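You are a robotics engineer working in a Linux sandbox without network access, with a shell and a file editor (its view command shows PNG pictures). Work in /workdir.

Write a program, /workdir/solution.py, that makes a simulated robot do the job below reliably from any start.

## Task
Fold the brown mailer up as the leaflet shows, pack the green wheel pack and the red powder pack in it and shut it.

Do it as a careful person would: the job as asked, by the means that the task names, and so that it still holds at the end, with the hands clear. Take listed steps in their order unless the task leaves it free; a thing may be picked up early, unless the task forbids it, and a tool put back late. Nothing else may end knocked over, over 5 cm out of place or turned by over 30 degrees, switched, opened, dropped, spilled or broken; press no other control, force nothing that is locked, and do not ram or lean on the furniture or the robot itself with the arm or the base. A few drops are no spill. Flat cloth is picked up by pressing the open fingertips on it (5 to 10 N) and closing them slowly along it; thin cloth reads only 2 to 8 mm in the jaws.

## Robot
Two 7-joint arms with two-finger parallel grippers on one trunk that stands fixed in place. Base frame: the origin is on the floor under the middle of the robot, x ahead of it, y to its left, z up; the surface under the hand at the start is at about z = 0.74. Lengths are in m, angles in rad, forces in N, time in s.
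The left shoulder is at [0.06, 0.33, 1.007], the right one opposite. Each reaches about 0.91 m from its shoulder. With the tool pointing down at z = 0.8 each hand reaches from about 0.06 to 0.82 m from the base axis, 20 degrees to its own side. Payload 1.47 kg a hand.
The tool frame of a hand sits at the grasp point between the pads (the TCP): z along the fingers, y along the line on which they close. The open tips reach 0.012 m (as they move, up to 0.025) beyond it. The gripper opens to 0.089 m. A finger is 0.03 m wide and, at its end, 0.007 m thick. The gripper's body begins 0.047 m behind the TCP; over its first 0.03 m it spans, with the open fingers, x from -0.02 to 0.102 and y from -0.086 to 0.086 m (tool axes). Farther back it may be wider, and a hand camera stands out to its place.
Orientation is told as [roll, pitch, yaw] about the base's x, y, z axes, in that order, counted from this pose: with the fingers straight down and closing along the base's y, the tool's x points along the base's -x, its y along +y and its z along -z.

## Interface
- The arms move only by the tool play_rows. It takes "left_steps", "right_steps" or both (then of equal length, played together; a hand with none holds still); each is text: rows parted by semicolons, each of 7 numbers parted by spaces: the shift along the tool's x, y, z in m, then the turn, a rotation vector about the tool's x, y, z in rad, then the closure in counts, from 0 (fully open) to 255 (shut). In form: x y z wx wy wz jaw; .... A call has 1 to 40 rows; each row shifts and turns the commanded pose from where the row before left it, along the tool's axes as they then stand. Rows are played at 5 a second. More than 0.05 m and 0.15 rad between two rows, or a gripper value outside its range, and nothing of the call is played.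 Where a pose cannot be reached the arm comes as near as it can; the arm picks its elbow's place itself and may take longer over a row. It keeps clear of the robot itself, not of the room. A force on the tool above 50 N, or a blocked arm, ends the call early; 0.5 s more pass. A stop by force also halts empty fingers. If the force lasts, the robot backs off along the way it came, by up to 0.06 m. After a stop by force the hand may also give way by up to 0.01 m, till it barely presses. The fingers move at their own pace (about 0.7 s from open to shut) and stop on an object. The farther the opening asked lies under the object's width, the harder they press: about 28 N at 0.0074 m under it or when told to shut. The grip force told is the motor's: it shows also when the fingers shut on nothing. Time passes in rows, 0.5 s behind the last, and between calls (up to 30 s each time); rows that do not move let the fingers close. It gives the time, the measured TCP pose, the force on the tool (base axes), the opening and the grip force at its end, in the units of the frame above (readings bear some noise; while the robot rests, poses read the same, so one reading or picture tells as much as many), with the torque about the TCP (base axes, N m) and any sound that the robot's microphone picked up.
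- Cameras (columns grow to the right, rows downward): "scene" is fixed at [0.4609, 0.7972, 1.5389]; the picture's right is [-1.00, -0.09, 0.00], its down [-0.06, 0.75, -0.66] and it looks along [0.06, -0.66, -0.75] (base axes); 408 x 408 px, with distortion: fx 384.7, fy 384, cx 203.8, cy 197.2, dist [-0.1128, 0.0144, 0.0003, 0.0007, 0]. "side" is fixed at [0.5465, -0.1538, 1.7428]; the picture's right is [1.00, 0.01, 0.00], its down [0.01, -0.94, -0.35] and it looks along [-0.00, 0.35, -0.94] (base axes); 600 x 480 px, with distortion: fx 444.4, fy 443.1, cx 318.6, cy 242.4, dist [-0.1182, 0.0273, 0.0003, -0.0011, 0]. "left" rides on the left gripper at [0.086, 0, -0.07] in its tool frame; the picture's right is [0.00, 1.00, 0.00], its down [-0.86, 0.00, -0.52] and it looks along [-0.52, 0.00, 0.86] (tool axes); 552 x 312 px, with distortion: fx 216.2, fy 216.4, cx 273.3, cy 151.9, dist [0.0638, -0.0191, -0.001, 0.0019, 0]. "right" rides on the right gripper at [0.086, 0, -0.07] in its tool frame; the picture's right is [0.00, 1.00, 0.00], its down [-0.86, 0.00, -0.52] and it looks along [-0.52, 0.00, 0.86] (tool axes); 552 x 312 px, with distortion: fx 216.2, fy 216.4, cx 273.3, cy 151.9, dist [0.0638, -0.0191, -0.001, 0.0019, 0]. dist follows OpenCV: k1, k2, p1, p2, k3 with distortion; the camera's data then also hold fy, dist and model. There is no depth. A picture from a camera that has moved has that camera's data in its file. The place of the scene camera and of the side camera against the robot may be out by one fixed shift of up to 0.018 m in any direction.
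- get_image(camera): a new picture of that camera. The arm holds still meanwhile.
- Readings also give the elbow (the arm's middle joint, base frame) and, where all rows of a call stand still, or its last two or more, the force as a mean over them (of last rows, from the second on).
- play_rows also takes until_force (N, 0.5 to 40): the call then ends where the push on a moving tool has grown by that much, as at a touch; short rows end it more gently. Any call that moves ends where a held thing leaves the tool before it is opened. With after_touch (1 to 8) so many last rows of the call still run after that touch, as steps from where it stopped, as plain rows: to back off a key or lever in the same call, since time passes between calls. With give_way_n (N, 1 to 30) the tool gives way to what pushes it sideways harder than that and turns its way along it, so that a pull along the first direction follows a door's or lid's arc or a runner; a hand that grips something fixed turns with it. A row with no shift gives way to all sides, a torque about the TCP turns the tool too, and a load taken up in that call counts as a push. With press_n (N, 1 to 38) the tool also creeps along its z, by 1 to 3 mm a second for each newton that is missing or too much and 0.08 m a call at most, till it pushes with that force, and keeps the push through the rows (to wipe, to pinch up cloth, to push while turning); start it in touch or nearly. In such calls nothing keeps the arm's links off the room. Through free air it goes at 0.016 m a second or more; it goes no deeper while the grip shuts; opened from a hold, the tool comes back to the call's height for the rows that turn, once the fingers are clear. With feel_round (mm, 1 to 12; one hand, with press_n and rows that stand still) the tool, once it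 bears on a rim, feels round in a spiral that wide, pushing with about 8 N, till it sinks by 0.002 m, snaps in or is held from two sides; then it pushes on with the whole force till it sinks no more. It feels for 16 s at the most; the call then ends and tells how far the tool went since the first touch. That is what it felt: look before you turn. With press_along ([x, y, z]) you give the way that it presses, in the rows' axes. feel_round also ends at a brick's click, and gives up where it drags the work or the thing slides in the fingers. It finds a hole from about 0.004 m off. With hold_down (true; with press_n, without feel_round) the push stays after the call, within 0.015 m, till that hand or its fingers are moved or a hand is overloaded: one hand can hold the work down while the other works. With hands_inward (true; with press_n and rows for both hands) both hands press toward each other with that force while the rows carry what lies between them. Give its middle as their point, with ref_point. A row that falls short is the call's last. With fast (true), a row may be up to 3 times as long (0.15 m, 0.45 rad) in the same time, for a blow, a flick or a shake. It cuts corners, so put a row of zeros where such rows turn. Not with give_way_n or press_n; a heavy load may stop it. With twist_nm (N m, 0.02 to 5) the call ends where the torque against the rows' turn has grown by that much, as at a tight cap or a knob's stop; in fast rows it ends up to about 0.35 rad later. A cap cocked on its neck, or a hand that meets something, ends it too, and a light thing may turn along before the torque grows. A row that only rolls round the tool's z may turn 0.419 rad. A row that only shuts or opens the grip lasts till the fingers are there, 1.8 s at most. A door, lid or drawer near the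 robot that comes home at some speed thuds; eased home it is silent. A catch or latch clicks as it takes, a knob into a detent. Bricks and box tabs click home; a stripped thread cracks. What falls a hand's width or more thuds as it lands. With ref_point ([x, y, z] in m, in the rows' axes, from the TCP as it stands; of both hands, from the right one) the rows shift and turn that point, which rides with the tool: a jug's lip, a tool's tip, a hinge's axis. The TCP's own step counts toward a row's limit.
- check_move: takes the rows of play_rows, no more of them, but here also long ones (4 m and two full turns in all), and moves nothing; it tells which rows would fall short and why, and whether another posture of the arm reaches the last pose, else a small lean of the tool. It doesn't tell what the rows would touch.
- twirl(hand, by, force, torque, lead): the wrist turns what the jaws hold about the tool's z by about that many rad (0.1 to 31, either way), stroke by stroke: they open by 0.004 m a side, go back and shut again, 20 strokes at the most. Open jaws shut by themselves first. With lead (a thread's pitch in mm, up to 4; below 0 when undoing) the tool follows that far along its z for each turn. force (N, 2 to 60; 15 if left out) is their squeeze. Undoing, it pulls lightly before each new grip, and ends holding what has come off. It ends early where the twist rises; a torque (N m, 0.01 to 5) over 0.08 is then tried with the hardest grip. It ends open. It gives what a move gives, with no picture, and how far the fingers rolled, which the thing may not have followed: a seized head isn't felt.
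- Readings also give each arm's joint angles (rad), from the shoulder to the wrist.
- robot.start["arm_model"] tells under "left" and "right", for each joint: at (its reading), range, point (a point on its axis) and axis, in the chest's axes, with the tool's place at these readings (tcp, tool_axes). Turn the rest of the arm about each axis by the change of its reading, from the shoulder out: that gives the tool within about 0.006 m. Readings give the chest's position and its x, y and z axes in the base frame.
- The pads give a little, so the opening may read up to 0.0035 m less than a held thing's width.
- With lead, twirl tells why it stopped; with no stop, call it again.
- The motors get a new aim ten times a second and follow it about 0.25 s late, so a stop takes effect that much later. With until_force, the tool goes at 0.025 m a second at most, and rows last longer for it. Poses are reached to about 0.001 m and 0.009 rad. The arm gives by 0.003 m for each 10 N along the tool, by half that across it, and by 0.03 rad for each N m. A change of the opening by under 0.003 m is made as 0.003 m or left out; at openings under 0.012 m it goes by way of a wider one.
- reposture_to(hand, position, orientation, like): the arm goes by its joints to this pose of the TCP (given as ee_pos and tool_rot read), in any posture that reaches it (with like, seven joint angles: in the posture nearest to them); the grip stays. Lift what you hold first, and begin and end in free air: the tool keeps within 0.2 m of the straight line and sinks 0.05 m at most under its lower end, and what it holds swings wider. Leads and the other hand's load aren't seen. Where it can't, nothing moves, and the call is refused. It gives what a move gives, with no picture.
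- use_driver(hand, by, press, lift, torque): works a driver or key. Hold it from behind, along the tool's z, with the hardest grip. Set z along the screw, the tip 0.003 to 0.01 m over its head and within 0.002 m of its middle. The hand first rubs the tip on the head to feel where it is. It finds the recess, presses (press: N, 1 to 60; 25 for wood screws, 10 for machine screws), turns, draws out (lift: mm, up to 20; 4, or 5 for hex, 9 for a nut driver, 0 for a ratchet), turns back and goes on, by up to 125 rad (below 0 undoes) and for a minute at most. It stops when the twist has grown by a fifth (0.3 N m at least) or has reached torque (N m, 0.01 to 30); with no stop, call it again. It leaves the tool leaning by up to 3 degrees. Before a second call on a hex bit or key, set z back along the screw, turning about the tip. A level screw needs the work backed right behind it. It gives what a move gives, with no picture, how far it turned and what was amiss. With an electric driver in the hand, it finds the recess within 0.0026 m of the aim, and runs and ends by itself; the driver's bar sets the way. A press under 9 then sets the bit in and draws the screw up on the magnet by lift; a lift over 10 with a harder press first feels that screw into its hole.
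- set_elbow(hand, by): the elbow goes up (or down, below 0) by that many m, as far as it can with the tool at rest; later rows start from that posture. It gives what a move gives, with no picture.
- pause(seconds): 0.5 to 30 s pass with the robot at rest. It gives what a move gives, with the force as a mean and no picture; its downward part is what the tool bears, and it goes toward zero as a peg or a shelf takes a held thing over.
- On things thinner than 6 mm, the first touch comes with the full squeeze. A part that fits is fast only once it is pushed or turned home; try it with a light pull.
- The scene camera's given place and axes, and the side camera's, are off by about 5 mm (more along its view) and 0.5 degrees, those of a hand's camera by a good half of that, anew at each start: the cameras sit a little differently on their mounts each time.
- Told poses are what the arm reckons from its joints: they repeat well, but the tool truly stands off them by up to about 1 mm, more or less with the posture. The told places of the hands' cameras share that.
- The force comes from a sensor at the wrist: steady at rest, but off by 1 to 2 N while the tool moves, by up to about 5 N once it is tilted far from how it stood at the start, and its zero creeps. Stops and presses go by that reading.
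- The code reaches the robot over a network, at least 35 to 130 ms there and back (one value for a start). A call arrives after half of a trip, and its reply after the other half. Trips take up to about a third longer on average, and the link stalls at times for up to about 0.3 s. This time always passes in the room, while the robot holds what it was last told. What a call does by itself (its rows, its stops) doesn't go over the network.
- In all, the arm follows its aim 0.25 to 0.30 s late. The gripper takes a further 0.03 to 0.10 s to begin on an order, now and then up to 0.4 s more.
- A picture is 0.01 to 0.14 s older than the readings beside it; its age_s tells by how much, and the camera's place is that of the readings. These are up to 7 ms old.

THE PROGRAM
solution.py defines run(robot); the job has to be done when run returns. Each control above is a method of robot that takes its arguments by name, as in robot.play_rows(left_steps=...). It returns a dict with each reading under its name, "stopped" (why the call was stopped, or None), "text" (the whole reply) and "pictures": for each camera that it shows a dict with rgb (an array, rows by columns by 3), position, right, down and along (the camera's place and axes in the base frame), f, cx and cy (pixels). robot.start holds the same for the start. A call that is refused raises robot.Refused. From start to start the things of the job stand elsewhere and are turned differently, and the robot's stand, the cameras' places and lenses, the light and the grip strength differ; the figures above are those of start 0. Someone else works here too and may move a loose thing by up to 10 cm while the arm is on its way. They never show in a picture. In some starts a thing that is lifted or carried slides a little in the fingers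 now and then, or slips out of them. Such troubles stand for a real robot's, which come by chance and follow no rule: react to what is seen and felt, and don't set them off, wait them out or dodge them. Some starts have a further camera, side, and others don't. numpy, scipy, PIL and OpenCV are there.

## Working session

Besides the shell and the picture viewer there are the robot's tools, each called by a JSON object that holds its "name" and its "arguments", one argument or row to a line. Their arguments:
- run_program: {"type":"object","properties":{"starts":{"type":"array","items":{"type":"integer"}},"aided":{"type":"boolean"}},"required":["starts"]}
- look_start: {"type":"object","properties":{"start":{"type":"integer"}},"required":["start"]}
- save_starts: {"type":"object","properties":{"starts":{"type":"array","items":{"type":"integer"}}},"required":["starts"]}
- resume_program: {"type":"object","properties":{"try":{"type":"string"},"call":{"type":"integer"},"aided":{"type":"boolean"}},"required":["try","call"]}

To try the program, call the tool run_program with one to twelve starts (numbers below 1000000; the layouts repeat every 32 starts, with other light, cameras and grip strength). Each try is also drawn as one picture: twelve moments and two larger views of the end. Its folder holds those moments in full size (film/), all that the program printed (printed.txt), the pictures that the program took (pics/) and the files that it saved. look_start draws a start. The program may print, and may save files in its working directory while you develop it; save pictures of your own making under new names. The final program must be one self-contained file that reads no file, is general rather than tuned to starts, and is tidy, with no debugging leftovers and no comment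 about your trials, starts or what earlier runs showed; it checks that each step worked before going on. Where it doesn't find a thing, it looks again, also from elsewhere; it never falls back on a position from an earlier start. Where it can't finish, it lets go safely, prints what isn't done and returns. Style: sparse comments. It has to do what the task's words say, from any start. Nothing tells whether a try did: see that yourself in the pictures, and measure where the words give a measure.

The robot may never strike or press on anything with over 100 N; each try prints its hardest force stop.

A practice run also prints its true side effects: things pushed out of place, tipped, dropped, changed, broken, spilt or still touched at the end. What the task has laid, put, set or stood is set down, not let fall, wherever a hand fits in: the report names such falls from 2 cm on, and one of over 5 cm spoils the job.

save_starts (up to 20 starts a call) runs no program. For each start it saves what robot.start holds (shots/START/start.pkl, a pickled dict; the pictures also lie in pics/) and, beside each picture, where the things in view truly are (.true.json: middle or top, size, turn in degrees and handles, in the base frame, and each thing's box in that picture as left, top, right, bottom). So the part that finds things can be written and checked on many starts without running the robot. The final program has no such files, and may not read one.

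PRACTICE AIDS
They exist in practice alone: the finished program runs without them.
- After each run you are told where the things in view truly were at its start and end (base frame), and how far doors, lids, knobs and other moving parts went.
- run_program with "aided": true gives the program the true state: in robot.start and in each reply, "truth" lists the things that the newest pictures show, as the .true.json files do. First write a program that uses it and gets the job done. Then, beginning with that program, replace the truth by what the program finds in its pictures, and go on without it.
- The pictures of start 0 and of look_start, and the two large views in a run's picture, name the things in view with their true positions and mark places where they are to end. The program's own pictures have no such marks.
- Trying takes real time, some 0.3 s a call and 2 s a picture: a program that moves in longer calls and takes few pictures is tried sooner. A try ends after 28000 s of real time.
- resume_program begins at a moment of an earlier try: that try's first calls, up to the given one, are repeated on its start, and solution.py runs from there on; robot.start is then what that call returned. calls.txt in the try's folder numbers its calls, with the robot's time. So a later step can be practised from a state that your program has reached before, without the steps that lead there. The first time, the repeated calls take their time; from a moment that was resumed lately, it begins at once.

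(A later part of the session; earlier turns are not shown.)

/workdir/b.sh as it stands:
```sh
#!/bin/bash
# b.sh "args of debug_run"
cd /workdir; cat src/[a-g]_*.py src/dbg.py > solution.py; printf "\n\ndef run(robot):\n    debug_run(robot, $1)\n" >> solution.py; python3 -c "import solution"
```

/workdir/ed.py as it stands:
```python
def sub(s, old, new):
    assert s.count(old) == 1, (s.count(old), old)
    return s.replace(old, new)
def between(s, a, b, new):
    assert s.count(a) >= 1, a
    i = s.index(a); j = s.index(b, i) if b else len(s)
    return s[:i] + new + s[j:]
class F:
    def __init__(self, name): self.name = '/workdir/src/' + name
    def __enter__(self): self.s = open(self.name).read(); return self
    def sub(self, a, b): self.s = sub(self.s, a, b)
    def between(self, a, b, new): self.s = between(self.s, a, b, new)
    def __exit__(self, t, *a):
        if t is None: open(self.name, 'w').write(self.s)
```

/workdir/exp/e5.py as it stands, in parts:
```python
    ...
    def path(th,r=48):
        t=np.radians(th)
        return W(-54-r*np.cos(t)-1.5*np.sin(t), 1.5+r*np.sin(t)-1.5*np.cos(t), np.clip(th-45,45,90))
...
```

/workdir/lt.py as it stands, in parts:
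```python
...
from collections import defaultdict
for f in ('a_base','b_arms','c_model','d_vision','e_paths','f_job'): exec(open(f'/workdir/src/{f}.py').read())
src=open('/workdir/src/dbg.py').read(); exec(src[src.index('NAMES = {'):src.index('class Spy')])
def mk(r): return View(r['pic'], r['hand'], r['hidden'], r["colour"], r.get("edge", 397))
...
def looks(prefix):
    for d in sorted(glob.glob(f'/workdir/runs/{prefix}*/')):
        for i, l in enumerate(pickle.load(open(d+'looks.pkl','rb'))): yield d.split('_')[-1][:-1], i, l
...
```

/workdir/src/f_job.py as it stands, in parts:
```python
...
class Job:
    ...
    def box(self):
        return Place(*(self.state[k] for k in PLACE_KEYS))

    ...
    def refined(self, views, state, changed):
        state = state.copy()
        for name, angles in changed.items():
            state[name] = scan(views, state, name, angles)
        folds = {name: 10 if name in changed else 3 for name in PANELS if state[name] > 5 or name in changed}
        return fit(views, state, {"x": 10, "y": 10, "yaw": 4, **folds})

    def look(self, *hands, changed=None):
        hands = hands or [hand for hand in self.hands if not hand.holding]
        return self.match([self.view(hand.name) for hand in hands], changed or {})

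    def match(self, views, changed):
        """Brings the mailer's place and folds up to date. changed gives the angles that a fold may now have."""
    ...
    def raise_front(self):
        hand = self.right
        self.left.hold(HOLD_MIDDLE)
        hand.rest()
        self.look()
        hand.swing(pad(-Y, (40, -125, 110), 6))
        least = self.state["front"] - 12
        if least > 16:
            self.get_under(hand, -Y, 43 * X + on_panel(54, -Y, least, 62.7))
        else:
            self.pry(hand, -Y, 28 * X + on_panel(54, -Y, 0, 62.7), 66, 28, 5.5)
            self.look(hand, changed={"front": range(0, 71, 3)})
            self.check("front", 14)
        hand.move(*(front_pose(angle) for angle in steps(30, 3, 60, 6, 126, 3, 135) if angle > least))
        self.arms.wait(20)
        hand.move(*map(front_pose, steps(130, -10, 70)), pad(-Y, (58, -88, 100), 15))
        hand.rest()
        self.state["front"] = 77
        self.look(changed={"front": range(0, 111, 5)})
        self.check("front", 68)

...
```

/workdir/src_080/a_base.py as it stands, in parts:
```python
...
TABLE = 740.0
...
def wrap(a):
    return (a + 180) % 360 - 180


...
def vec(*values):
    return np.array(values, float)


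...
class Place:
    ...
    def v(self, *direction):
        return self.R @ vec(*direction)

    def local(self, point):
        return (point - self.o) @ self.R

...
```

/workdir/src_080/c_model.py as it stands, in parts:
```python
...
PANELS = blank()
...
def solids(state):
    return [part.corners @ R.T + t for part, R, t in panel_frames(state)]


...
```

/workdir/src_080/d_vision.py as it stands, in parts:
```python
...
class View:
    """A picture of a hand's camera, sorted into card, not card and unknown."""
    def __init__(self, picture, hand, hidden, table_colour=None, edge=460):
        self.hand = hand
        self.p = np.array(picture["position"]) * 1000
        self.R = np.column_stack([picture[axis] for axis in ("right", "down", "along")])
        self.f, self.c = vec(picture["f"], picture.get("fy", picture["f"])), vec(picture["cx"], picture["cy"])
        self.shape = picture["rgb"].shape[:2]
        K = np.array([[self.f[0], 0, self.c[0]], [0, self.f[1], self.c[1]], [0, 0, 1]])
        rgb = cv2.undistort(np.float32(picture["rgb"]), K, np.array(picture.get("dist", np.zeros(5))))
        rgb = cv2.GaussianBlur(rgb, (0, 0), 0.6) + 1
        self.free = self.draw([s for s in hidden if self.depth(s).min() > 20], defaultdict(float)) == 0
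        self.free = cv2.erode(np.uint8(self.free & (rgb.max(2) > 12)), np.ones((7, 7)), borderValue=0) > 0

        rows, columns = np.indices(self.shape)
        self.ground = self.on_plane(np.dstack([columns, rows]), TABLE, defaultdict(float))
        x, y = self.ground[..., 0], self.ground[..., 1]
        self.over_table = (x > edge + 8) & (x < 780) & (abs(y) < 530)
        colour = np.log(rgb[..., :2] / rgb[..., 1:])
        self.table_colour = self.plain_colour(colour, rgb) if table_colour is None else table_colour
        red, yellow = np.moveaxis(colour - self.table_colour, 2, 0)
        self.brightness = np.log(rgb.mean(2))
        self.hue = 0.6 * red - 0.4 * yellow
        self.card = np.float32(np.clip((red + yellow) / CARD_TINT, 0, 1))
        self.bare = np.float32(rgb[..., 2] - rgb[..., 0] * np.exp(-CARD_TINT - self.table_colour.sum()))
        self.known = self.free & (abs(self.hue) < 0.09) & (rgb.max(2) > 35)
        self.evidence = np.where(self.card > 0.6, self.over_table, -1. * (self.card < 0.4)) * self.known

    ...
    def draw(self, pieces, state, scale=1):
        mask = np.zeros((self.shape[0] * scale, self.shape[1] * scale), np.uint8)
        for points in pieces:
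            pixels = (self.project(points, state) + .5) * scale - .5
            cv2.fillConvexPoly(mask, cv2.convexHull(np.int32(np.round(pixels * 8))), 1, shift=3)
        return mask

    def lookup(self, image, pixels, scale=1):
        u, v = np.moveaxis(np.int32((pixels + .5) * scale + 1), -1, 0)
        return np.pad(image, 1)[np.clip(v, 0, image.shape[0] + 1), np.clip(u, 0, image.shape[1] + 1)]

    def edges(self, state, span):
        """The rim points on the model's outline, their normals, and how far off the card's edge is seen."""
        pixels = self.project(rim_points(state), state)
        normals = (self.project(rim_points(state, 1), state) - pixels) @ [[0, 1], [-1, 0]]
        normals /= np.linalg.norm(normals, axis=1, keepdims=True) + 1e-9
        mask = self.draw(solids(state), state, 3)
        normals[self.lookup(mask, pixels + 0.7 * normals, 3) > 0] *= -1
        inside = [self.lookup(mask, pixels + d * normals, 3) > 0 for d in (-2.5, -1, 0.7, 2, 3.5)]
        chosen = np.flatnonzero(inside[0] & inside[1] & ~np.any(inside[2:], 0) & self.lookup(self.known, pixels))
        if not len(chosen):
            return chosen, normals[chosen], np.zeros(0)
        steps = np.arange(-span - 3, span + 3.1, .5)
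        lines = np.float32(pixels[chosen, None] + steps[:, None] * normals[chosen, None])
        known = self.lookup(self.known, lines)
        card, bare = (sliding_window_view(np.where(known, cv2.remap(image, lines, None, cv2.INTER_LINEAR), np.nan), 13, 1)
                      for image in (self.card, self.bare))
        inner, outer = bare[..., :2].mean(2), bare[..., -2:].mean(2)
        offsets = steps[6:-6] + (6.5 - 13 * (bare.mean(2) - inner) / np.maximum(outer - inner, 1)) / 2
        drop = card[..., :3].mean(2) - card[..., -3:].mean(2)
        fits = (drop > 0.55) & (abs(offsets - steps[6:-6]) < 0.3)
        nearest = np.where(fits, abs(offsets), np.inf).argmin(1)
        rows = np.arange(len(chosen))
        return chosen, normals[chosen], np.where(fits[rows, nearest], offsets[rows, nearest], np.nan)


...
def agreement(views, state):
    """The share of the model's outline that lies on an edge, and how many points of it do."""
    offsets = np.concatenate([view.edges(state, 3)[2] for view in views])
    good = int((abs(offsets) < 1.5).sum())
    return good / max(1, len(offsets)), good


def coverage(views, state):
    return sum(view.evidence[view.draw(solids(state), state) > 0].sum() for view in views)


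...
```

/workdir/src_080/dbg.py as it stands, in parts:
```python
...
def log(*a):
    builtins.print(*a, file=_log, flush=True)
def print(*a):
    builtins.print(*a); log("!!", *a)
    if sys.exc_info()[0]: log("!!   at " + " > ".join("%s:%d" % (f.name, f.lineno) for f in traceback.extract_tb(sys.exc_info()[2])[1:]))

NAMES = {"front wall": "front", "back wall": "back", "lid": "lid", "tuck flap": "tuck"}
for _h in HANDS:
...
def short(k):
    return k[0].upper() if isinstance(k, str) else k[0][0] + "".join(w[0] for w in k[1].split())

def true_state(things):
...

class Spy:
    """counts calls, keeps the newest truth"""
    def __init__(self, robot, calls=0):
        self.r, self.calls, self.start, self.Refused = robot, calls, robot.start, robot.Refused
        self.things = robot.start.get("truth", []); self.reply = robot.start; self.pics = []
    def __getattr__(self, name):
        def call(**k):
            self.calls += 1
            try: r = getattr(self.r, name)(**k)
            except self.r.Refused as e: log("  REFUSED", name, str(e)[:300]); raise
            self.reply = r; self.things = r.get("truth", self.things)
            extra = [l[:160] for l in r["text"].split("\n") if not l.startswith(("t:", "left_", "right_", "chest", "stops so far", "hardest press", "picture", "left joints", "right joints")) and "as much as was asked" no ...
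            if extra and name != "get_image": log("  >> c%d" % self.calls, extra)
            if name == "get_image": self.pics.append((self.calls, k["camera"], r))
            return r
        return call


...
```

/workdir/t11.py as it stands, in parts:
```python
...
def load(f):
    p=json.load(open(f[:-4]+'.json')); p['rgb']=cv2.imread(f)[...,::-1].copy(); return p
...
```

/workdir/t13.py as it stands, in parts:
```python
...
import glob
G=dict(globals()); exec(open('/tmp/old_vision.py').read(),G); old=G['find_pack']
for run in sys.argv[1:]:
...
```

View /tmp/o.png

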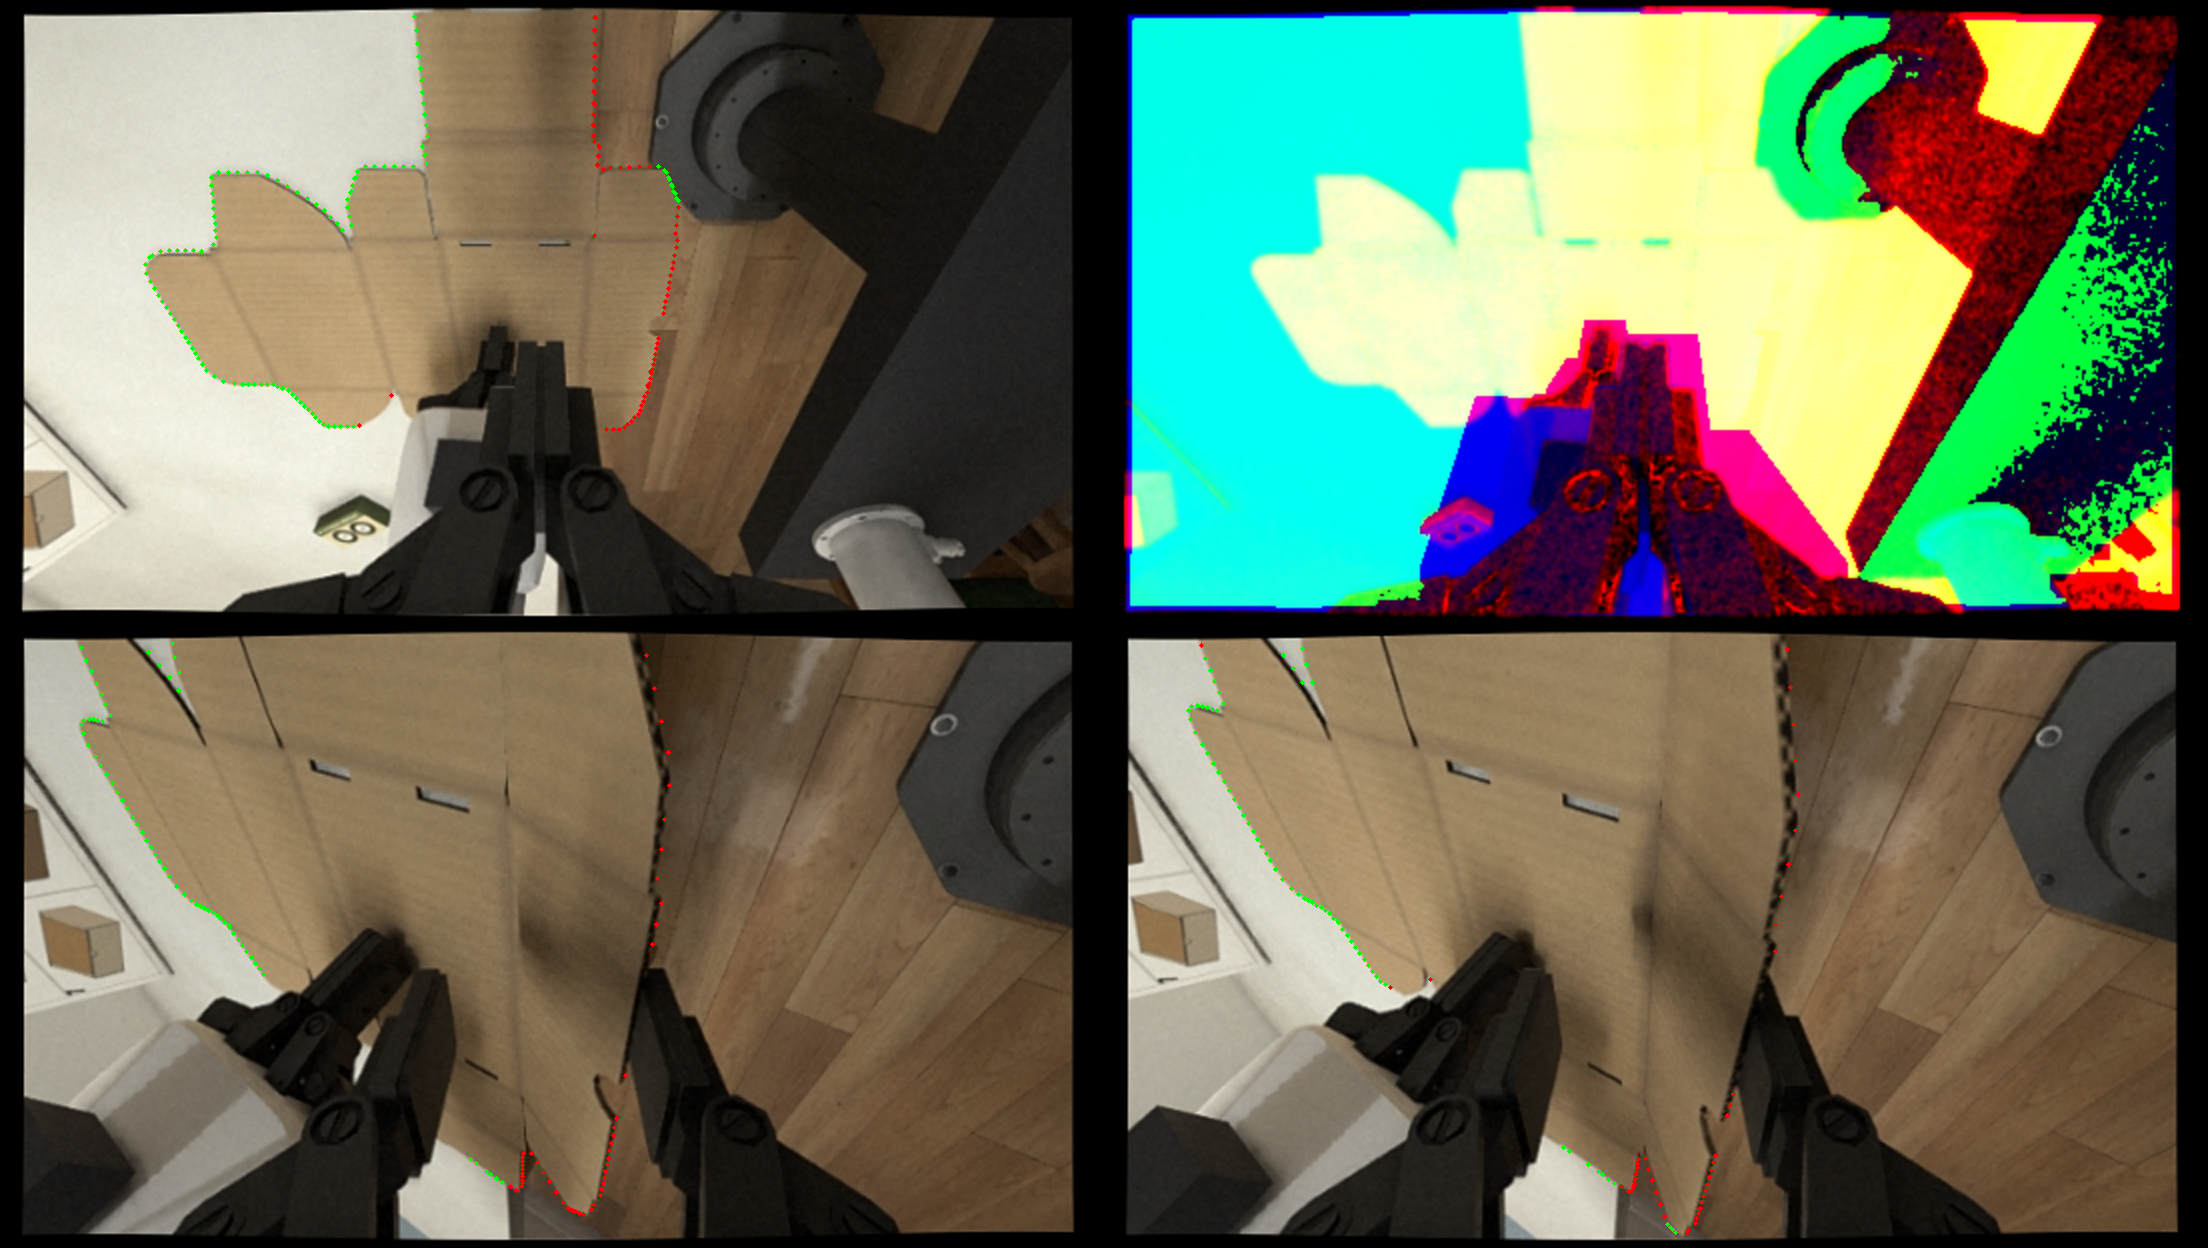

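```bash
cd /workdir && for s in 18 50; do grep -E "^ L|^==|^!! C" runs/080_start$s/log.txt | cut -c1-130 | sed 's/ g\[.*//' | tail -n +17 | head -75; done
```

```text
 L12 c101 t159 lrlr ag0.64/727 at(486 -1 -87) e(-0.2 -0.3 0.1) | F22/22
 L13 c109 t171 r ag0.58/128 at(488 -1 -87) e(-0.5 -0.1 0.1) | F22/22
 L14 c116 t185 r ag0.65/72 at(490 -2 -87) e(0.5 1.1 0.4) | F39/53
 L15 c121 t216 r ag0.72/128 at(489 -2 -86) e(-0.6 -0.4 0.0) | F75/80
== 2 raise the back wall c121 t216
 L16 c122 t216 r ag0.71/126 at(490 -2 -86) e(-0.8 -0.2 0.0) | F75/80
 L17 c132 t242 l ag0.56/100 at(488 -2 -87) e(-0.4 -0.8 0.2) | F78/80 B29/28 L-1/1
 L18 c148 t293 r ag0.60/78 at(491 -0 -87) e(-1.8 2.4 -0.5) | F78/80 B79/78 L1/1
== 3 fold the left back ear c148 t293
 L19 c158 t308 l ag0.58/75 at(490 -2 -86) e(1.0 0.8 0.5) | F79/80 B78/77
 L20 c165 t334 l ag0.61/90 at(489 -2 -87) e(0.7 -1.2 0.2) | F80/80 B74/74 lbe80/84
== 4 fold the left front ear c165 t334
 L21 c166 t334 l ag0.63/90 at(488 -2 -87) e(0.4 -1.5 -0.0) | F81/80 B74/74
 L22 c173 t358 l ag0.57/87 at(488 -1 -87) e(0.3 -1.9 -0.2) | F79/78 B74/74 lfe80/86
== 5 fold the right back ear c173 t358
 L23 c182 t372 r ag0.59/81 at(493 -1 -87) e(-1.3 2.3 -0.5) | F79/78 B75/74
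 L24 c189 t399 r ag0.63/88 at(491 -1 -87) e(-0.9 -0.0 -0.2) | F79/78 B74/74 rbe80/87
== 6 fold the right front ear c189 t399
 L25 c190 t399 r ag0.63/93 at(490 -1 -87) e(-0.7 -0.5 -0.1) | F79/78 B74/74
 L26 c197 t424 r ag0.60/91 at(491 -1 -87) e(-0.9 -0.0 0.0) | F79/78 B74/74 rfe80/85
== 7 raise the right side c197 t424
 L27 c198 t424 r ag0.61/92 at(491 -1 -87) e(-1.1 0.2 -0.1) | F79/78 B74/74
 L28 c208 t452 r ag0.52/74 at(491 -1 -87) e(-1.2 -0.5 0.0) | F79/78 B74/74 ro41/40
== 8 roll the right side c208 t452
 L29 c211 t456 lr ag0.54/161 at(490 -1 -87) e(-0.2 -0.4 0.0) | F78 B74/74
 L30 c217 t472 r ag0.56/78 at(491 -1 -87) e(-0.8 -0.8 0.2) | F87/86 B82/82 lfe85/90 lbe85/90
 L31 c219 t474 r ag0.52/69 at(491 -1 -87) e(-0.2 -1.8 0.1) | F89/88 B85/85 lfe85/89 lbe85/89
!! Could not roll the right side: the mailer is not seen.
 L32 c233 t495 lrlr ag0.65/526 at(493 -1 -87) e(0.1 -0.4 0.2) | F81 B79/78 ro40/39
 L33 c233 t495 lrlr ag0.65/525 at(493 -1 -87) e(0.1 -0.3 0.2) | F81 B79/78 ro40/39
 L34 c235 t495 lr ag0.54/159 at(493 -1 -87) e(-0.2 -0.3 0.1) | F81 B79/78
 L35 c241 t513 r ag0.55/76 at(493 -0 -86) e(-0.8 -1.0 0.3) | F87/87 B84/84 lfe85/90 lbe85/90
 L36 c243 t516 r ag0.55/74 at(493 -0 -86) e(-0.5 -1.2 -0.1) | F89/89 B86/86 lfe85/90 lbe85/89
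!! Could not roll the right side: the mailer is not seen.
 L37 c257 t537 lrlr ag0.65/528 at(494 -0 -86) e(0.3 -0.8 -0.1) | F81 B79/78 ro40/38
 L38 c257 t537 lrlr ag0.65/526 at(494 -0 -86) e(0.3 -0.8 -0.1) | F81 B79/78 ro40/38
 L39 c259 t537 lr ag0.53/156 at(493 -0 -86) e(0.2 -0.9 -0.1) | F81 B79/78
 L40 c265 t553 r ag0.37/51 at(493 -0 -86) e(-0.1 -2.5 -0.1) | F86/86 B84/84 lfe84/90 lbe85/90
!! Could not roll the right side: the mailer is not seen.
 L41 c279 t575 lrlr ag0.66/541 at(495 -0 -86) e(0.1 -0.9 -0.1) | F81 B79/79 ro40/38
 L42 c279 t575 lrlr ag0.66/541 at(495 -0 -86) e(0.1 -0.9 -0.2) | F81 B79/79 ro40/38
 L43 c281 t575 lr ag0.54/159 at(495 -0 -86) e(-0.0 -0.9 -0.1) | F81 B79/79
 L44 c287 t592 r ag0.62/88 at(496 1 -86) e(-0.7 -0.9 0.2) | F86/85 B83/83 lfe84/90 lbe85/90
 L45 c289 t594 r ag0.72/93 at(497 1 -86) e(-0.4 -1.1 0.3) | F88/88 B86/86 lfe84/90 lbe85/90
 L46 c310 t649 lr ag0.60/148 at(496 2 -86) e(-0.3 -0.8 0.1) | F90 B87/87 rfe84/90 rbe85/90 ro88/90
== 9 raise the left side c310 t649
 L47 c318 t660 l ag0.54/75 at(501 2 -85) e(1.4 1.6 0.9) | F88/89 B88/88 rfe84/90 rbe85/90 ri100/96
 L48 c328 t688 l ag0.42/51 at(501 2 -85) e(1.2 1.4 0.9) | F88/89 B88/88 lo50 rfe84/90 rbe85/90 ri100/96
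!! Could not raise the left side: the mailer is not seen.
 L49 c338 t698 lrlr ag0.67/509 at(499 3 -86) e(-0.1 0.0 -0.1) | F90 B88/88 lo40 rfe84/90 rbe85/90 ri100/96
 L50 c338 t698 lrlr ag0.67/506 at(499 3 -86) e(-0.0 0.0 -0.1) | F90 B88/88 lo40 rfe83/90 rbe85/90 ri100/96
 L51 c346 t710 l ag0.57/75 at(499 3 -86) e(0.1 -1.3 -0.3) | F90/89 B88/88 rfe83/90 rbe85/90 ri100/96
!! Could not raise the left side: the mailer is not seen.
 L52 c356 t718 lrlr ag0.68/512 at(499 4 -86) e(-0.4 -0.8 -0.0) | F90 B88/88 lo40/39 rfe83/90 ri100/96
 L53 c356 t718 lrlr ag0.67/511 at(499 4 -86) e(-0.4 -0.9 -0.0) | F90 B88/88 lo40/39 rfe83/90 ri100/96
 L54 c364 t731 l ag0.60/75 at(500 3 -86) e(0.8 -1.5 -0.3) | F91/89 B88/88 rfe83/90 rbe85/90 ri100/96
 L55 c370 t747 l ag0.62/76 at(500 3 -86) e(0.7 -1.5 -0.4) | F91/89 B88/88 lo44 rfe83/90 rbe85/90 ri100/96
== 10 roll the left side c370 t747
 L56 c386 t789 lr ag0.72/162 at(500 4 -85) e(-0.1 -0.3 -0.1) | F90 B89/89 lo91/90 lt80/86 li100/93 rfe83/90 rbe85/90 ri100/95
== 11 pack the red powder pack c386 t789
 L57 c388 t790 l ag0.83/137 at(500 3 -85) e(0.6 -0.5 -0.1) | F90 B89/89 lt80/86 li100/93 rfe83/90 rbe85/90 ri100/95
 L58 c401 t812 l ag0.73/79 at(500 3 -85) e(0.5 -0.6 -0.0) | F90 B89/89 lfe83/90 lbe85/90 lt80/86 li100/93 rfe83/90
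 L59 c412 t835 l ag0.86/146 at(500 3 -85) e(0.6 -0.7 -0.1) | F90 B89/89 lfe83/90 lt80/86 li100/93 rfe83/90 ri100/95
== 12 pack the green wheel pack c413 t838
 L60 c415 t840 r ag0.69/124 at(501 4 -86) e(-0.4 0.4 -0.2) | F91 B90/89 lfe83/90 lt80/86 li100/93 rfe83/90 ri100/95
 L61 c428 t862 r ag0.77/77 at(500 4 -86) e(-0.5 0.2 -0.2) | F91 B89/89 lfe83/90 lt80/86 rfe82/90 rbe85/90 ri100/95
 L62 c439 t885 r ag0.71/125 at(500 5 -86) e(-0.7 0.2 -0.2) | F91 B90/89 lfe83/90 lt80/86 li100/93 rfe82/90 ri100/95
== 13 slide the tray back c440 t888
 L63 c442 t888 lr ag0.77/170 at(500 4 -85) e(0.2 -0.4 -0.1) | F90 B89/89 lfe84/90 lt80/86 li100/93 rfe83/90 ri100/95
 L64 c444 t892 l ag0.76/79 at(499 3 -85) e(0.7 -0.0 0.1) | F90/90 B89/89 lfe84/90 lt80/86 rfe83/90 rbe85/90 ri100/95
 L65 c449 t899 lr ag0.93/214 at(570 0 -90) e(-0.1 -0.2 0.2) | F91 B89/89 lfe84/90 lt80/86 rfe83/90 rbe85/90 ri100/95
== 14 fold the right wing c449 t899
 L66 c451 t899 lr ag0.93/215 at(570 0 -90) e(-0.1 -0.2 0.2) | F91 B89/89 lfe84/90 lt80/86 rfe82/90 rbe85/90 ri100/95
 L67 c453 t903 r ag0.96/96 at(569 -0 -90) e(0.0 -0.8 0.1) | F91/90 B89/89 lfe84/90 lbe85/90 lt80/86 li100/93 rfe82/90
 L68 c460 t927 r ag0.95/91 at(569 1 -89) e(-1.0 -0.8 0.6) | F91/90 B88/89 lfe84/90 lbe85/90 lt80/86 li100/93 rfe82/90 rw90/92 ri10
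 L12 c101 t168 lrlr ag0.67/751 at(488 -2 -86) e(-0.8 0.3 -0.1) | F18/18
 L13 c109 t179 r ag0.64/140 at(489 -4 -86) e(-0.3 0.0 0.0) | F18/18
 L14 c116 t193 r ag0.62/71 at(489 -2 -86) e(-1.6 0.1 -0.4) | F45/47
 L15 c124 t232 r ag0.76/130 at(490 -4 -86) e(0.2 -0.3 0.1) | F75/79
== 2 raise the back wall c124 t232
 L16 c125 t232 r ag0.76/130 at(490 -4 -86) e(0.2 -0.4 0.1) | F75/79
 L17 c135 t257 l ag0.56/111 at(489 -2 -86) e(-1.4 0.3 -0.1) | F78/79 B29/28 L-1/1
 L18 c151 t309 r ag0.58/81 at(491 -1 -87) e(-2.4 3.2 -0.8) | F78/79 B79/78 L1/1
== 3 fold the left back ear c151 t309
 L19 c161 t325 l ag0.60/81 at(491 -2 -86) e(-0.8 1.5 0.1) | F79/79 B78/77
 L20 c168 t352 l ag0.63/95 at(490 -2 -86) e(-1.1 0.2 -0.1) | F80/79 B74/74 lbe80/84
== 4 fold the left front ear c168 t352
 L21 c169 t352 l ag0.64/99 at(490 -2 -87) e(-1.1 -0.0 -0.2) | F80/79 B74/74
 L22 c176 t376 l ag0.56/96 at(489 -2 -87) e(-0.6 -1.1 -0.7) | F79/78 B74/74 lfe80/83
== 5 fold the right back ear c176 t376
 L23 c185 t390 r ag0.64/87 at(493 -3 -87) e(-0.9 1.8 -0.6) | F79/78 B75/74
 L24 c192 t417 r ag0.70/102 at(491 -3 -87) e(-0.6 0.3 -0.2) | F79/78 B72/72 rbe80/86
== 6 fold the right front ear c192 t417
 L25 c193 t417 r ag0.69/99 at(492 -3 -87) e(-0.7 0.5 -0.2) | F79/78 B72/72
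 L26 c200 t442 r ag0.61/97 at(492 -4 -87) e(-0.2 0.9 -0.1) | F79/76 B72/72 rfe80/84
== 7 raise the right side c200 t442
 L27 c201 t442 r ag0.62/97 at(492 -3 -87) e(-0.7 1.3 -0.3) | F79/76 B72/72
 L28 c211 t470 r ag0.59/81 at(492 -3 -87) e(-0.9 0.4 -0.4) | F79/76 B72/72 ro41/40
== 8 roll the right side c211 t470
 L29 c214 t473 lr ag0.55/169 at(491 -2 -87) e(-0.8 0.3 -0.3) | F78 B72/72
 L30 c220 t489 r ag0.57/75 at(493 -3 -86) e(-0.5 -0.4 0.1) | F87/84 B81/82 lfe85/90 lbe85/90
 L31 c244 t553 lr ag0.59/145 at(491 -1 -87) e(-0.4 -0.6 -0.5) | F88 B87/88 rfe85/90 rbe85/90 ro86/90
== 9 raise the left side c244 t553
 L32 c252 t565 l ag0.52/75 at(491 -1 -87) e(-0.2 -1.5 -0.5) | F88/88 B87/88 rfe85/90 rbe85/90 ro86/90
!! Could not raise the left side: the mailer is not seen.
 L33 c262 t575 lrlr ag0.69/495 at(492 0 -86) e(-1.4 -0.4 -0.3) | F89 B88/88 lo0 rfe85/90 rbe85/90
 L34 c262 t575 lrlr ag0.68/492 at(492 0 -86) e(-1.4 -0.4 -0.3) | F89 B88/88 lo0 rfe85/90 rbe85/90
 L35 c269 t585 l ag0.12/17 at(492 0 -86) e(-0.5 -2.7 -0.6) | F89/88 B88/88 rfe85/90 rbe85/90
!! Could not raise the left side: the mailer is not seen.
 L36 c279 t595 lrlr ag0.69/500 at(495 1 -86) e(-0.7 0.1 -0.3) | F89 B88/88 lo0 rfe85/90 rbe85/90
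 L37 c279 t595 lrlr ag0.69/500 at(495 1 -86) e(-0.7 0.1 -0.3) | F89 B88/88 lo0 rfe85/90 rbe85/90
 L38 c287 t607 l ag0.54/77 at(495 1 -86) e(-1.2 -1.0 -0.4) | F89/88 B88/88 rfe85/90 rbe85/90
 L39 c297 t635 l ag0.44/51 at(495 1 -86) e(-1.8 -1.8 -0.2) | F89/88 B88/88 lo50 rfe85/90 rbe85/90
!! Could not raise the left side: the mailer is not seen.
 L40 c307 t644 lrlr ag0.68/513 at(496 1 -87) e(-1.0 0.7 -0.3) | F89 B88/88 lo40 rfe85/90 rbe85/90
 L41 c307 t644 lrlr ag0.68/511 at(496 1 -87) e(-1.0 0.7 -0.3) | F89 B88/88 lo40 rfe85/90 rbe85/90
 L42 c315 t656 l ag0.57/70 at(496 1 -87) e(-0.6 -0.6 -0.7) | F89/88 B88/88 rfe85/90 rbe85/90
!! Could not raise the left side: the mailer is not seen.
== END c319 t660 FAIL 9 raise the left side: given up | e(-1.5 0.4 -0.6) B88 lfe83 rfe90 rbe90 ro90 rt81 ri98
```

```bash
cd /workdir && cat > /tmp/v2.py <<'E'
import sys; sys.path.insert(0,'/workdir')
from lt import *
for d in sorted(glob.glob('/workdir/runs/080_*/')):
    L=pickle.load(open(d+'looks.pkl','rb')); out=[]
    l=[l for l in L if l['after'].get('front',0)<5][-1]; r=l['views'][0]; v=mk(r); s=defaultdict(float,l['after'])
    K=np.array([[v.f[0],0,v.c[0]],[0,v.f[1],v.c[1]],[0,0,1]]); rgb=cv2.undistort(np.float32(r['pic']['rgb']),K,np.array(r['pic']['dist'])); rgb=cv2.GaussianBlur(rgb,(0,0),.6)+1
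    col=np.log(rgb[...,:2]/rgb[...,1:])-v.table_colour; tint=col.sum(2)
    m=v.draw(solids(s),s); card=(cv2.erode(m,np.ones((7,7)))>0)&v.free
    floor=(cv2.dilate(m,np.ones((7,7)))==0)&v.free&(v.ground[...,0]<v.edge-10 if hasattr(v,'edge') else v.ground[...,0]<r['edge']-10)&(v.ground[...,0]>280)&(abs(v.ground[...,1])<250)&(rgb.max(2)>60)
    p=lambda a,m: np.round(np.percentile(a[m],[5,50,95]),2) if m.sum()>10 else None
    print(d[-8:-1], r['edge'], 'card', p(tint,card), p(v.hue,card), p(v.brightness,card), 'floor', p(tint,floor), p(v.hue,floor), p(v.brightness,floor))
E
python3 /tmp/v2.py
```

```text
start18 440 card [0.36 0.39 0.53] [-0.01 -0.    0.02] [4.11 4.74 4.9 ] floor [0.15 0.47 0.64] [0.01 0.03 0.05] [4.09 4.43 4.67]
start36 342 card [0.35 0.39 0.45] [-0.01  0.    0.02] [4.34 4.81 5.01] floor [0.39 0.46 0.56] [0.   0.02 0.04] [4.11 4.38 4.55]
start50 442 card [0.34 0.38 0.49] [-0.01  0.    0.02] [4.23 4.87 5.04] floor [-0.05  0.42  0.58] [-0.    0.02  0.04] [4.13 4.47 4.75]
start54 336 card [0.36 0.39 0.46] [-0.    0.01  0.02] [4.2  4.55 4.78] floor [0.43 0.5  0.59] [0.01 0.02 0.04] [4.19 4.45 4.57]
start56 342 card [0.36 0.4  0.47] [-0.01  0.    0.02] [4.16 4.61 4.83] floor [0.41 0.5  0.62] [-0.01  0.02  0.05] [3.92 4.18 4.35]
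start57 392 card [0.37 0.41 0.47] [-0.02 -0.    0.02] [4.17 4.51 4.78] floor [0.43 0.53 0.65] [-0.01  0.02  0.05] [3.88 4.08 4.31]
start58 388 card [0.35 0.39 0.44] [-0.01  0.    0.02] [4.35 4.73 4.92] floor [-0.07  0.47  0.57] [0.   0.02 0.05] [4.07 4.32 4.55]
start59 342 card [0.36 0.39 0.46] [-0.    0.01  0.02] [4.13 4.48 4.74] floor [0.43 0.5  0.6 ] [-0.    0.01  0.03] [4.02 4.26 4.4 ]
start60 344 card [0.36 0.39 0.45] [-0.    0.01  0.02] [4.25 4.7  4.87] floor [0.41 0.49 0.59] [-0.    0.02  0.05] [4.   4.26 4.44]
start61 340 card [0.35 0.38 0.45] [-0.    0.01  0.02] [4.17 4.51 4.81] floor [0.45 0.51 0.59] [0.01 0.03 0.04] [4.09 4.33 4.47]
start62 342 card [0.36 0.39 0.45] [-0.01  0.    0.01] [4.25 4.57 4.83] floor [0.44 0.5  0.57] [-0.    0.01  0.03] [4.15 4.34 4.48]
start63 394 card [0.36 0.39 0.45] [-0.01  0.    0.01] [4.3  4.59 4.84] floor [-0.04  0.52  0.62] [0.01 0.02 0.04] [4.08 4.31 4.5 ]
```

```bash
cd /workdir && python3 - <<'E'
from ed import F
with F('d_vision.py') as f:
    f.sub("""        self.over_table = (x > edge + 8) & (x < 780) & (abs(y) < 530)
""", """        self.over_floor = x < edge + 8
        self.over_table = ~self.over_floor & (x < 780) & (abs(y) < 530)
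""")
    f.sub("""        chosen = np.flatnonzero(inside[0] & inside[1] & ~np.any(inside[2:], 0) & self.lookup(self.known, pixels))
""", """        visible = self.lookup(self.known, pixels) & ~self.lookup(self.over_floor, pixels + 3 * normals)
        chosen = np.flatnonzero(inside[0] & inside[1] & ~np.any(inside[2:], 0) & visible)
""")
E
cat > rl.py <<'E'
# replay all looks of runs: rl.py srcdir run...
import sys, glob, pickle, time
from collections import defaultdict
for f in ('a_base','b_arms','c_model','d_vision','e_paths','f_job'): exec(open(f'/workdir/{sys.argv[1]}/{f}.py').read())
src=open('/workdir/src/dbg.py').read(); exec(src[src.index('NAMES = {'):src.index('class Spy')])
def mk(r): return View(r['pic'], r['hand'], r['hidden'], r["colour"], r.get("edge", 397))
class J(Job):
    def __init__(s, state): s.state=state; s.hands=[]
for run in sys.argv[2:]:
    L=pickle.load(open(f'/workdir/runs/{run}/looks.pkl','rb')); rows=[]
    for i,l in enumerate(L):
        views=[mk(r) for r in l['views']]; T=true_state(l['views'][-1]['truth']); ch=l['args'].get('changed') or {}
        if not T: continue
        j=J(defaultdict(float,l['before']))
        try: j.match(views, ch)
        except Trouble as t: print(run,i,'FAIL',t, agreement(views,j.state)); continue
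        e=j.box.local(vec(T['x'],T['y'],TABLE)); sh,c=agreement(views,j.state)
        bad=' '.join('%s%.0f/%.0f'%(short(k),j.state[k],T[k]) for k in PANELS if k in T and (k in ch or k in('front','back')) and abs(j.state[k]-T[k])>(4 if k in ('front','back') else 9))
        rows.append((abs(e[0]),abs(e[1]),abs(wrap(j.state['yaw']-T['yaw'])),sh,c, *(abs(j.state[k]-T[k]) if k in T and T[k]>60 else np.nan for k in ('front','back'))))
        if bad or max(abs(e[:2]))>2.5 or sh<.6 or c<40: print('  ',run,i,'ag%.2f/%d e(%.1f %.1f %.1f)'%(sh,c,*-e[:2],wrap(j.state['yaw']-T['yaw'])),bad)
    rows=np.array(rows); print(run,'mean',np.round(np.nanmean(rows,0),2),'min share %.2f count %d'%(rows[:,3].min(),rows[:,4].min()),flush=True)
E
(python3 rl.py src 080_start18 080_start50 080_start57 080_start58 080_start63 > /tmp/new.txt &) ; python3 rl.py src_080 080_start57 080_start58 080_start63 > /tmp/old.txt; sleep 45; cat /tmp/new.txt; echo OLD; cat /tmp/old.txt
```

```text
   080_start18 6 ag0.98/65 e(-0.8 2.1 0.0) F0/25
   080_start18 10 ag0.95/63 e(1.3 -0.3 0.5) F12/40
   080_start18 14 ag0.97/71 e(0.5 1.1 0.4) F39/53
   080_start18 15 ag0.97/129 e(-0.6 -0.4 0.0) F75/80
   080_start18 16 ag0.98/123 e(-0.8 -0.2 -0.0) F75/80
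   080_start18 17 ag0.80/95 e(-0.5 -0.9 0.2) F75/80
   080_start18 18 ag0.99/73 e(-1.9 2.6 -0.6) 
080_start18 mean [4.9000e-01 7.0000e-01 1.8000e-01 9.6000e-01 2.0008e+02 1.3200e+00
 3.4000e-01] min share 0.80 count 63
   080_start50 6 ag0.95/63 e(-1.8 0.6 -0.3) F0/24
   080_start50 7 ag0.98/620 e(-1.1 -0.0 -0.2) F0/8
   080_start50 10 ag0.99/67 e(-1.4 -0.3 -0.3) F9/36
   080_start50 14 ag0.99/67 e(-1.2 -0.1 -0.3) F33/47
   080_start50 15 ag0.99/120 e(0.2 -0.4 0.1) F75/79
   080_start50 16 ag0.99/120 e(0.2 -0.4 0.1) F75/79
   080_start50 17 ag0.81/107 e(-1.4 0.2 -0.1) F75/79
   080_start50 18 ag0.85/67 e(-2.4 2.9 -0.8) 
080_start50 mean [  0.86   0.53   0.26   0.96 208.16   2.09   0.32] min share 0.81 count 63
080_start57 mean [  0.47   0.43   0.33   0.93 176.31   0.78   0.89] min share 0.82 count 80
080_start58 mean [  0.89   0.32   0.25   0.95 219.51   0.69   1.51] min share 0.82 count 79
080_start63 mean [  0.52   0.86   0.4    0.95 179.04   0.6    0.31] min share 0.84 count 84
OLD
080_start57 mean [  0.48   0.44   0.34   0.9  182.13   0.77   0.89] min share 0.70 count 80
080_start58 mean [  0.88   0.32   0.25   0.92 222.76   0.76   1.49] min share 0.77 count 79
   080_start63 3 ag0.59/125 e(0.0 0.3 -0.3) 
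080_start63 mean [  0.51   0.86   0.4    0.91 184.28   0.59   0.32] min share 0.59 count 84
```

```bash
cd /workdir && cat > /tmp/v3.py <<'E'
import sys; sys.path.insert(0,'/workdir')
from lt import *
for d,i,l in looks('0[78][08]'):
    ch=l['args'].get('changed') or {}
    if list(ch)!=['front'] or max(ch['front'])>75: continue
    views=[mk(r) for r in l['views']]; T=true_state(l['views'][-1]['truth']); out=[]
    for prior in (0,25):
        s=defaultdict(float,l['before']); s['front']=prior; s=J().refined(views,s,ch); out.append('%.0f'%s['front'])
    print(d,i,l['views'][0].get('edge'),'true %.0f'%T['front'],out,[int(coverage(views,defaultdict(float,{**s,'front':a}))-coverage(views,s)) for a in (0,10,20,30,40,50)])
E
python3 /tmp/v3.py
```

```text
start0 4 None true 24 ['25', '25'] [-2125, -1082, -115, -152, -1681, -7125]
start10 4 None true 24 ['24', '24'] [-2562, -1477, -125, -168, -1660, -7305]
start11 8 None true 25 ['24', '24'] [-111, -59, -10, -71, -853, -5512]
start12 6 None true 24 ['26', '26'] [-1279, -381, -18, -77, -1207, -6770]
start13 4 None true 24 ['24', '24'] [-2869, -1850, -168, -66, -973, -5745]
start14 4 None true 27 ['26', '26'] [-359, -266, -128, -41, -680, -5005]
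start15 6 None true 25 ['25', '25'] [-193, -121, -28, -261, -2491, -8431]
start17 4 None true 24 ['23', '23'] [-268, -148, -9, -163, -1236, -6589]
start2 6 None true 25 ['25', '25'] [-2884, -1950, -217, -47, -554, -4697]
start7 4 None true 25 ['25', '25'] [-157, -110, -20, -70, -681, -4291]
start8 4 None true 28 ['27', '27'] [-226, -162, -27, -117, -1948, -8167]
start9 4 None true 25 ['24', '24'] [-2229, -1265, -146, -118, -911, -5240]
start18 6 440 true 25 ['0', '24'] [0, 0, 0, 0, -41, -20]
start18 10 440 true 40 ['0', '24'] [-9, 0, 0, 0, 0, -34]
start18 14 440 true 53 ['0', '39'] [-31, -31, -31, -31, 0, 0]
start36 4 342 true 24 ['24', '24'] [-3382, -2154, -175, -2164, -8006, -14752]
start50 6 442 true 24 ['0', '24'] [0, 0, 0, 0, -88, -118]
start50 10 442 true 36 ['9', '24'] [0, 0, 0, 0, -24, -114]
start50 14 442 true 47 ['33', '33'] [-93, -93, -93, -13, 0, -5]
start54 4 336 true 24 ['24', '24'] [-2584, -1485, -146, -1750, -7153, -13777]
start56 6 342 true 24 ['24', '24'] [-2696, -1580, -140, -1550, -6875, -13114]
start57 4 392 true 27 ['27', '27'] [-287, -205, -99, -50, -1040, -5830]
start58 4 388 true 26 ['26', '26'] [-259, -163, -83, -70, -1476, -7958]
start59 6 342 true 24 ['25', '25'] [-3084, -2060, -246, -699, -5729, -12226]
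start60 4 344 true 23 ['24', '24'] [-2853, -1726, -132, -1943, -7459, -13981]
start61 4 340 true 24 ['23', '23'] [-2915, -1804, -138, -1391, -6784, -13306]
start62 4 342 true 25 ['24', '24'] [-2882, -1786, -176, -1236, -6164, -12190]
start63 6 394 true 25 ['25', '25'] [-286, -204, -18, -382, -2823, -8661]
```

```bash
cd /workdir && python3 - <<'E'
from ed import F
with F('f_job.py') as f:
    f.sub("""            self.look(hand, changed={"front": range(0, 71, 3)})
""", """            self.state["front"] = 25
            self.look(hand, changed={"front": range(0, 71, 3)})
""")
E
cat runs/079_start36/printed.txt; sed -n 28,62p runs/079_start36/calls.txt | cut -c1-220
```

```text
Could not raise the front wall: the arm was stopped (stopped in row 1 (left hand): the force on the tool passed its limit at 50 N (the readings are from after the stop); the commanded pose is now the measured one).
Could not raise the front wall: the front stands at 9 degrees.
Could not raise the front wall: the front stands at 9 degrees.
Could not raise the back wall: a pose was out of reach.
Could not raise the back wall: a pose was out of reach.
Could not raise the back wall: a pose was out of reach.
Could not raise the back wall: a pose was out of reach.
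Not done: raise the back wall, fold the left back ear, fold the left front ear, fold the right back ear, fold the right front ear, raise the right side, roll the right side, raise the left side, roll the left side, pack the red powder pack, pack the green wheel pack, slide the tray back, fold the right wing, fold the left wing, fold the tuck, shut the lid.
28 55.3 s play_rows
29 57.3 s play_rows
30 58.7 s play_rows
31 60.1 s play_rows
32 63.0 s reposture_to
33 64.7 s reposture_to
34 64.8 s get_image
35 64.8 s get_image
36 66.5 s play_rows
37 68.2 s play_rows
38 69.9 s play_rows
39 75.5 s play_rows
40 77.3 s play_rows
41 79.9 s reposture_to
42 82.5 s reposture_to
43 82.6 s get_image
44 82.7 s get_image
45 84.0 s play_rows
46 85.2 s reposture_to
47 86.8 s play_rows
48 88.5 s play_rows
49 90.5 s play_rows
50 91.9 s play_rows
51 93.3 s play_rows
52 94.7 s play_rows
53 96.0 s play_rows
54 96.0 s get_image
55 98.3 s reposture_to
56 99.7 s play_rows
57 101.1 s play_rows
58 102.7 s play_rows
59 106.9 s play_rows
60 109.3 s play_rows
61 109.4 s get_image
62 110.4 s play_rows
```

```bash
cd /workdir; ./b.sh 'retry=True'
```

```text
(no output)
```

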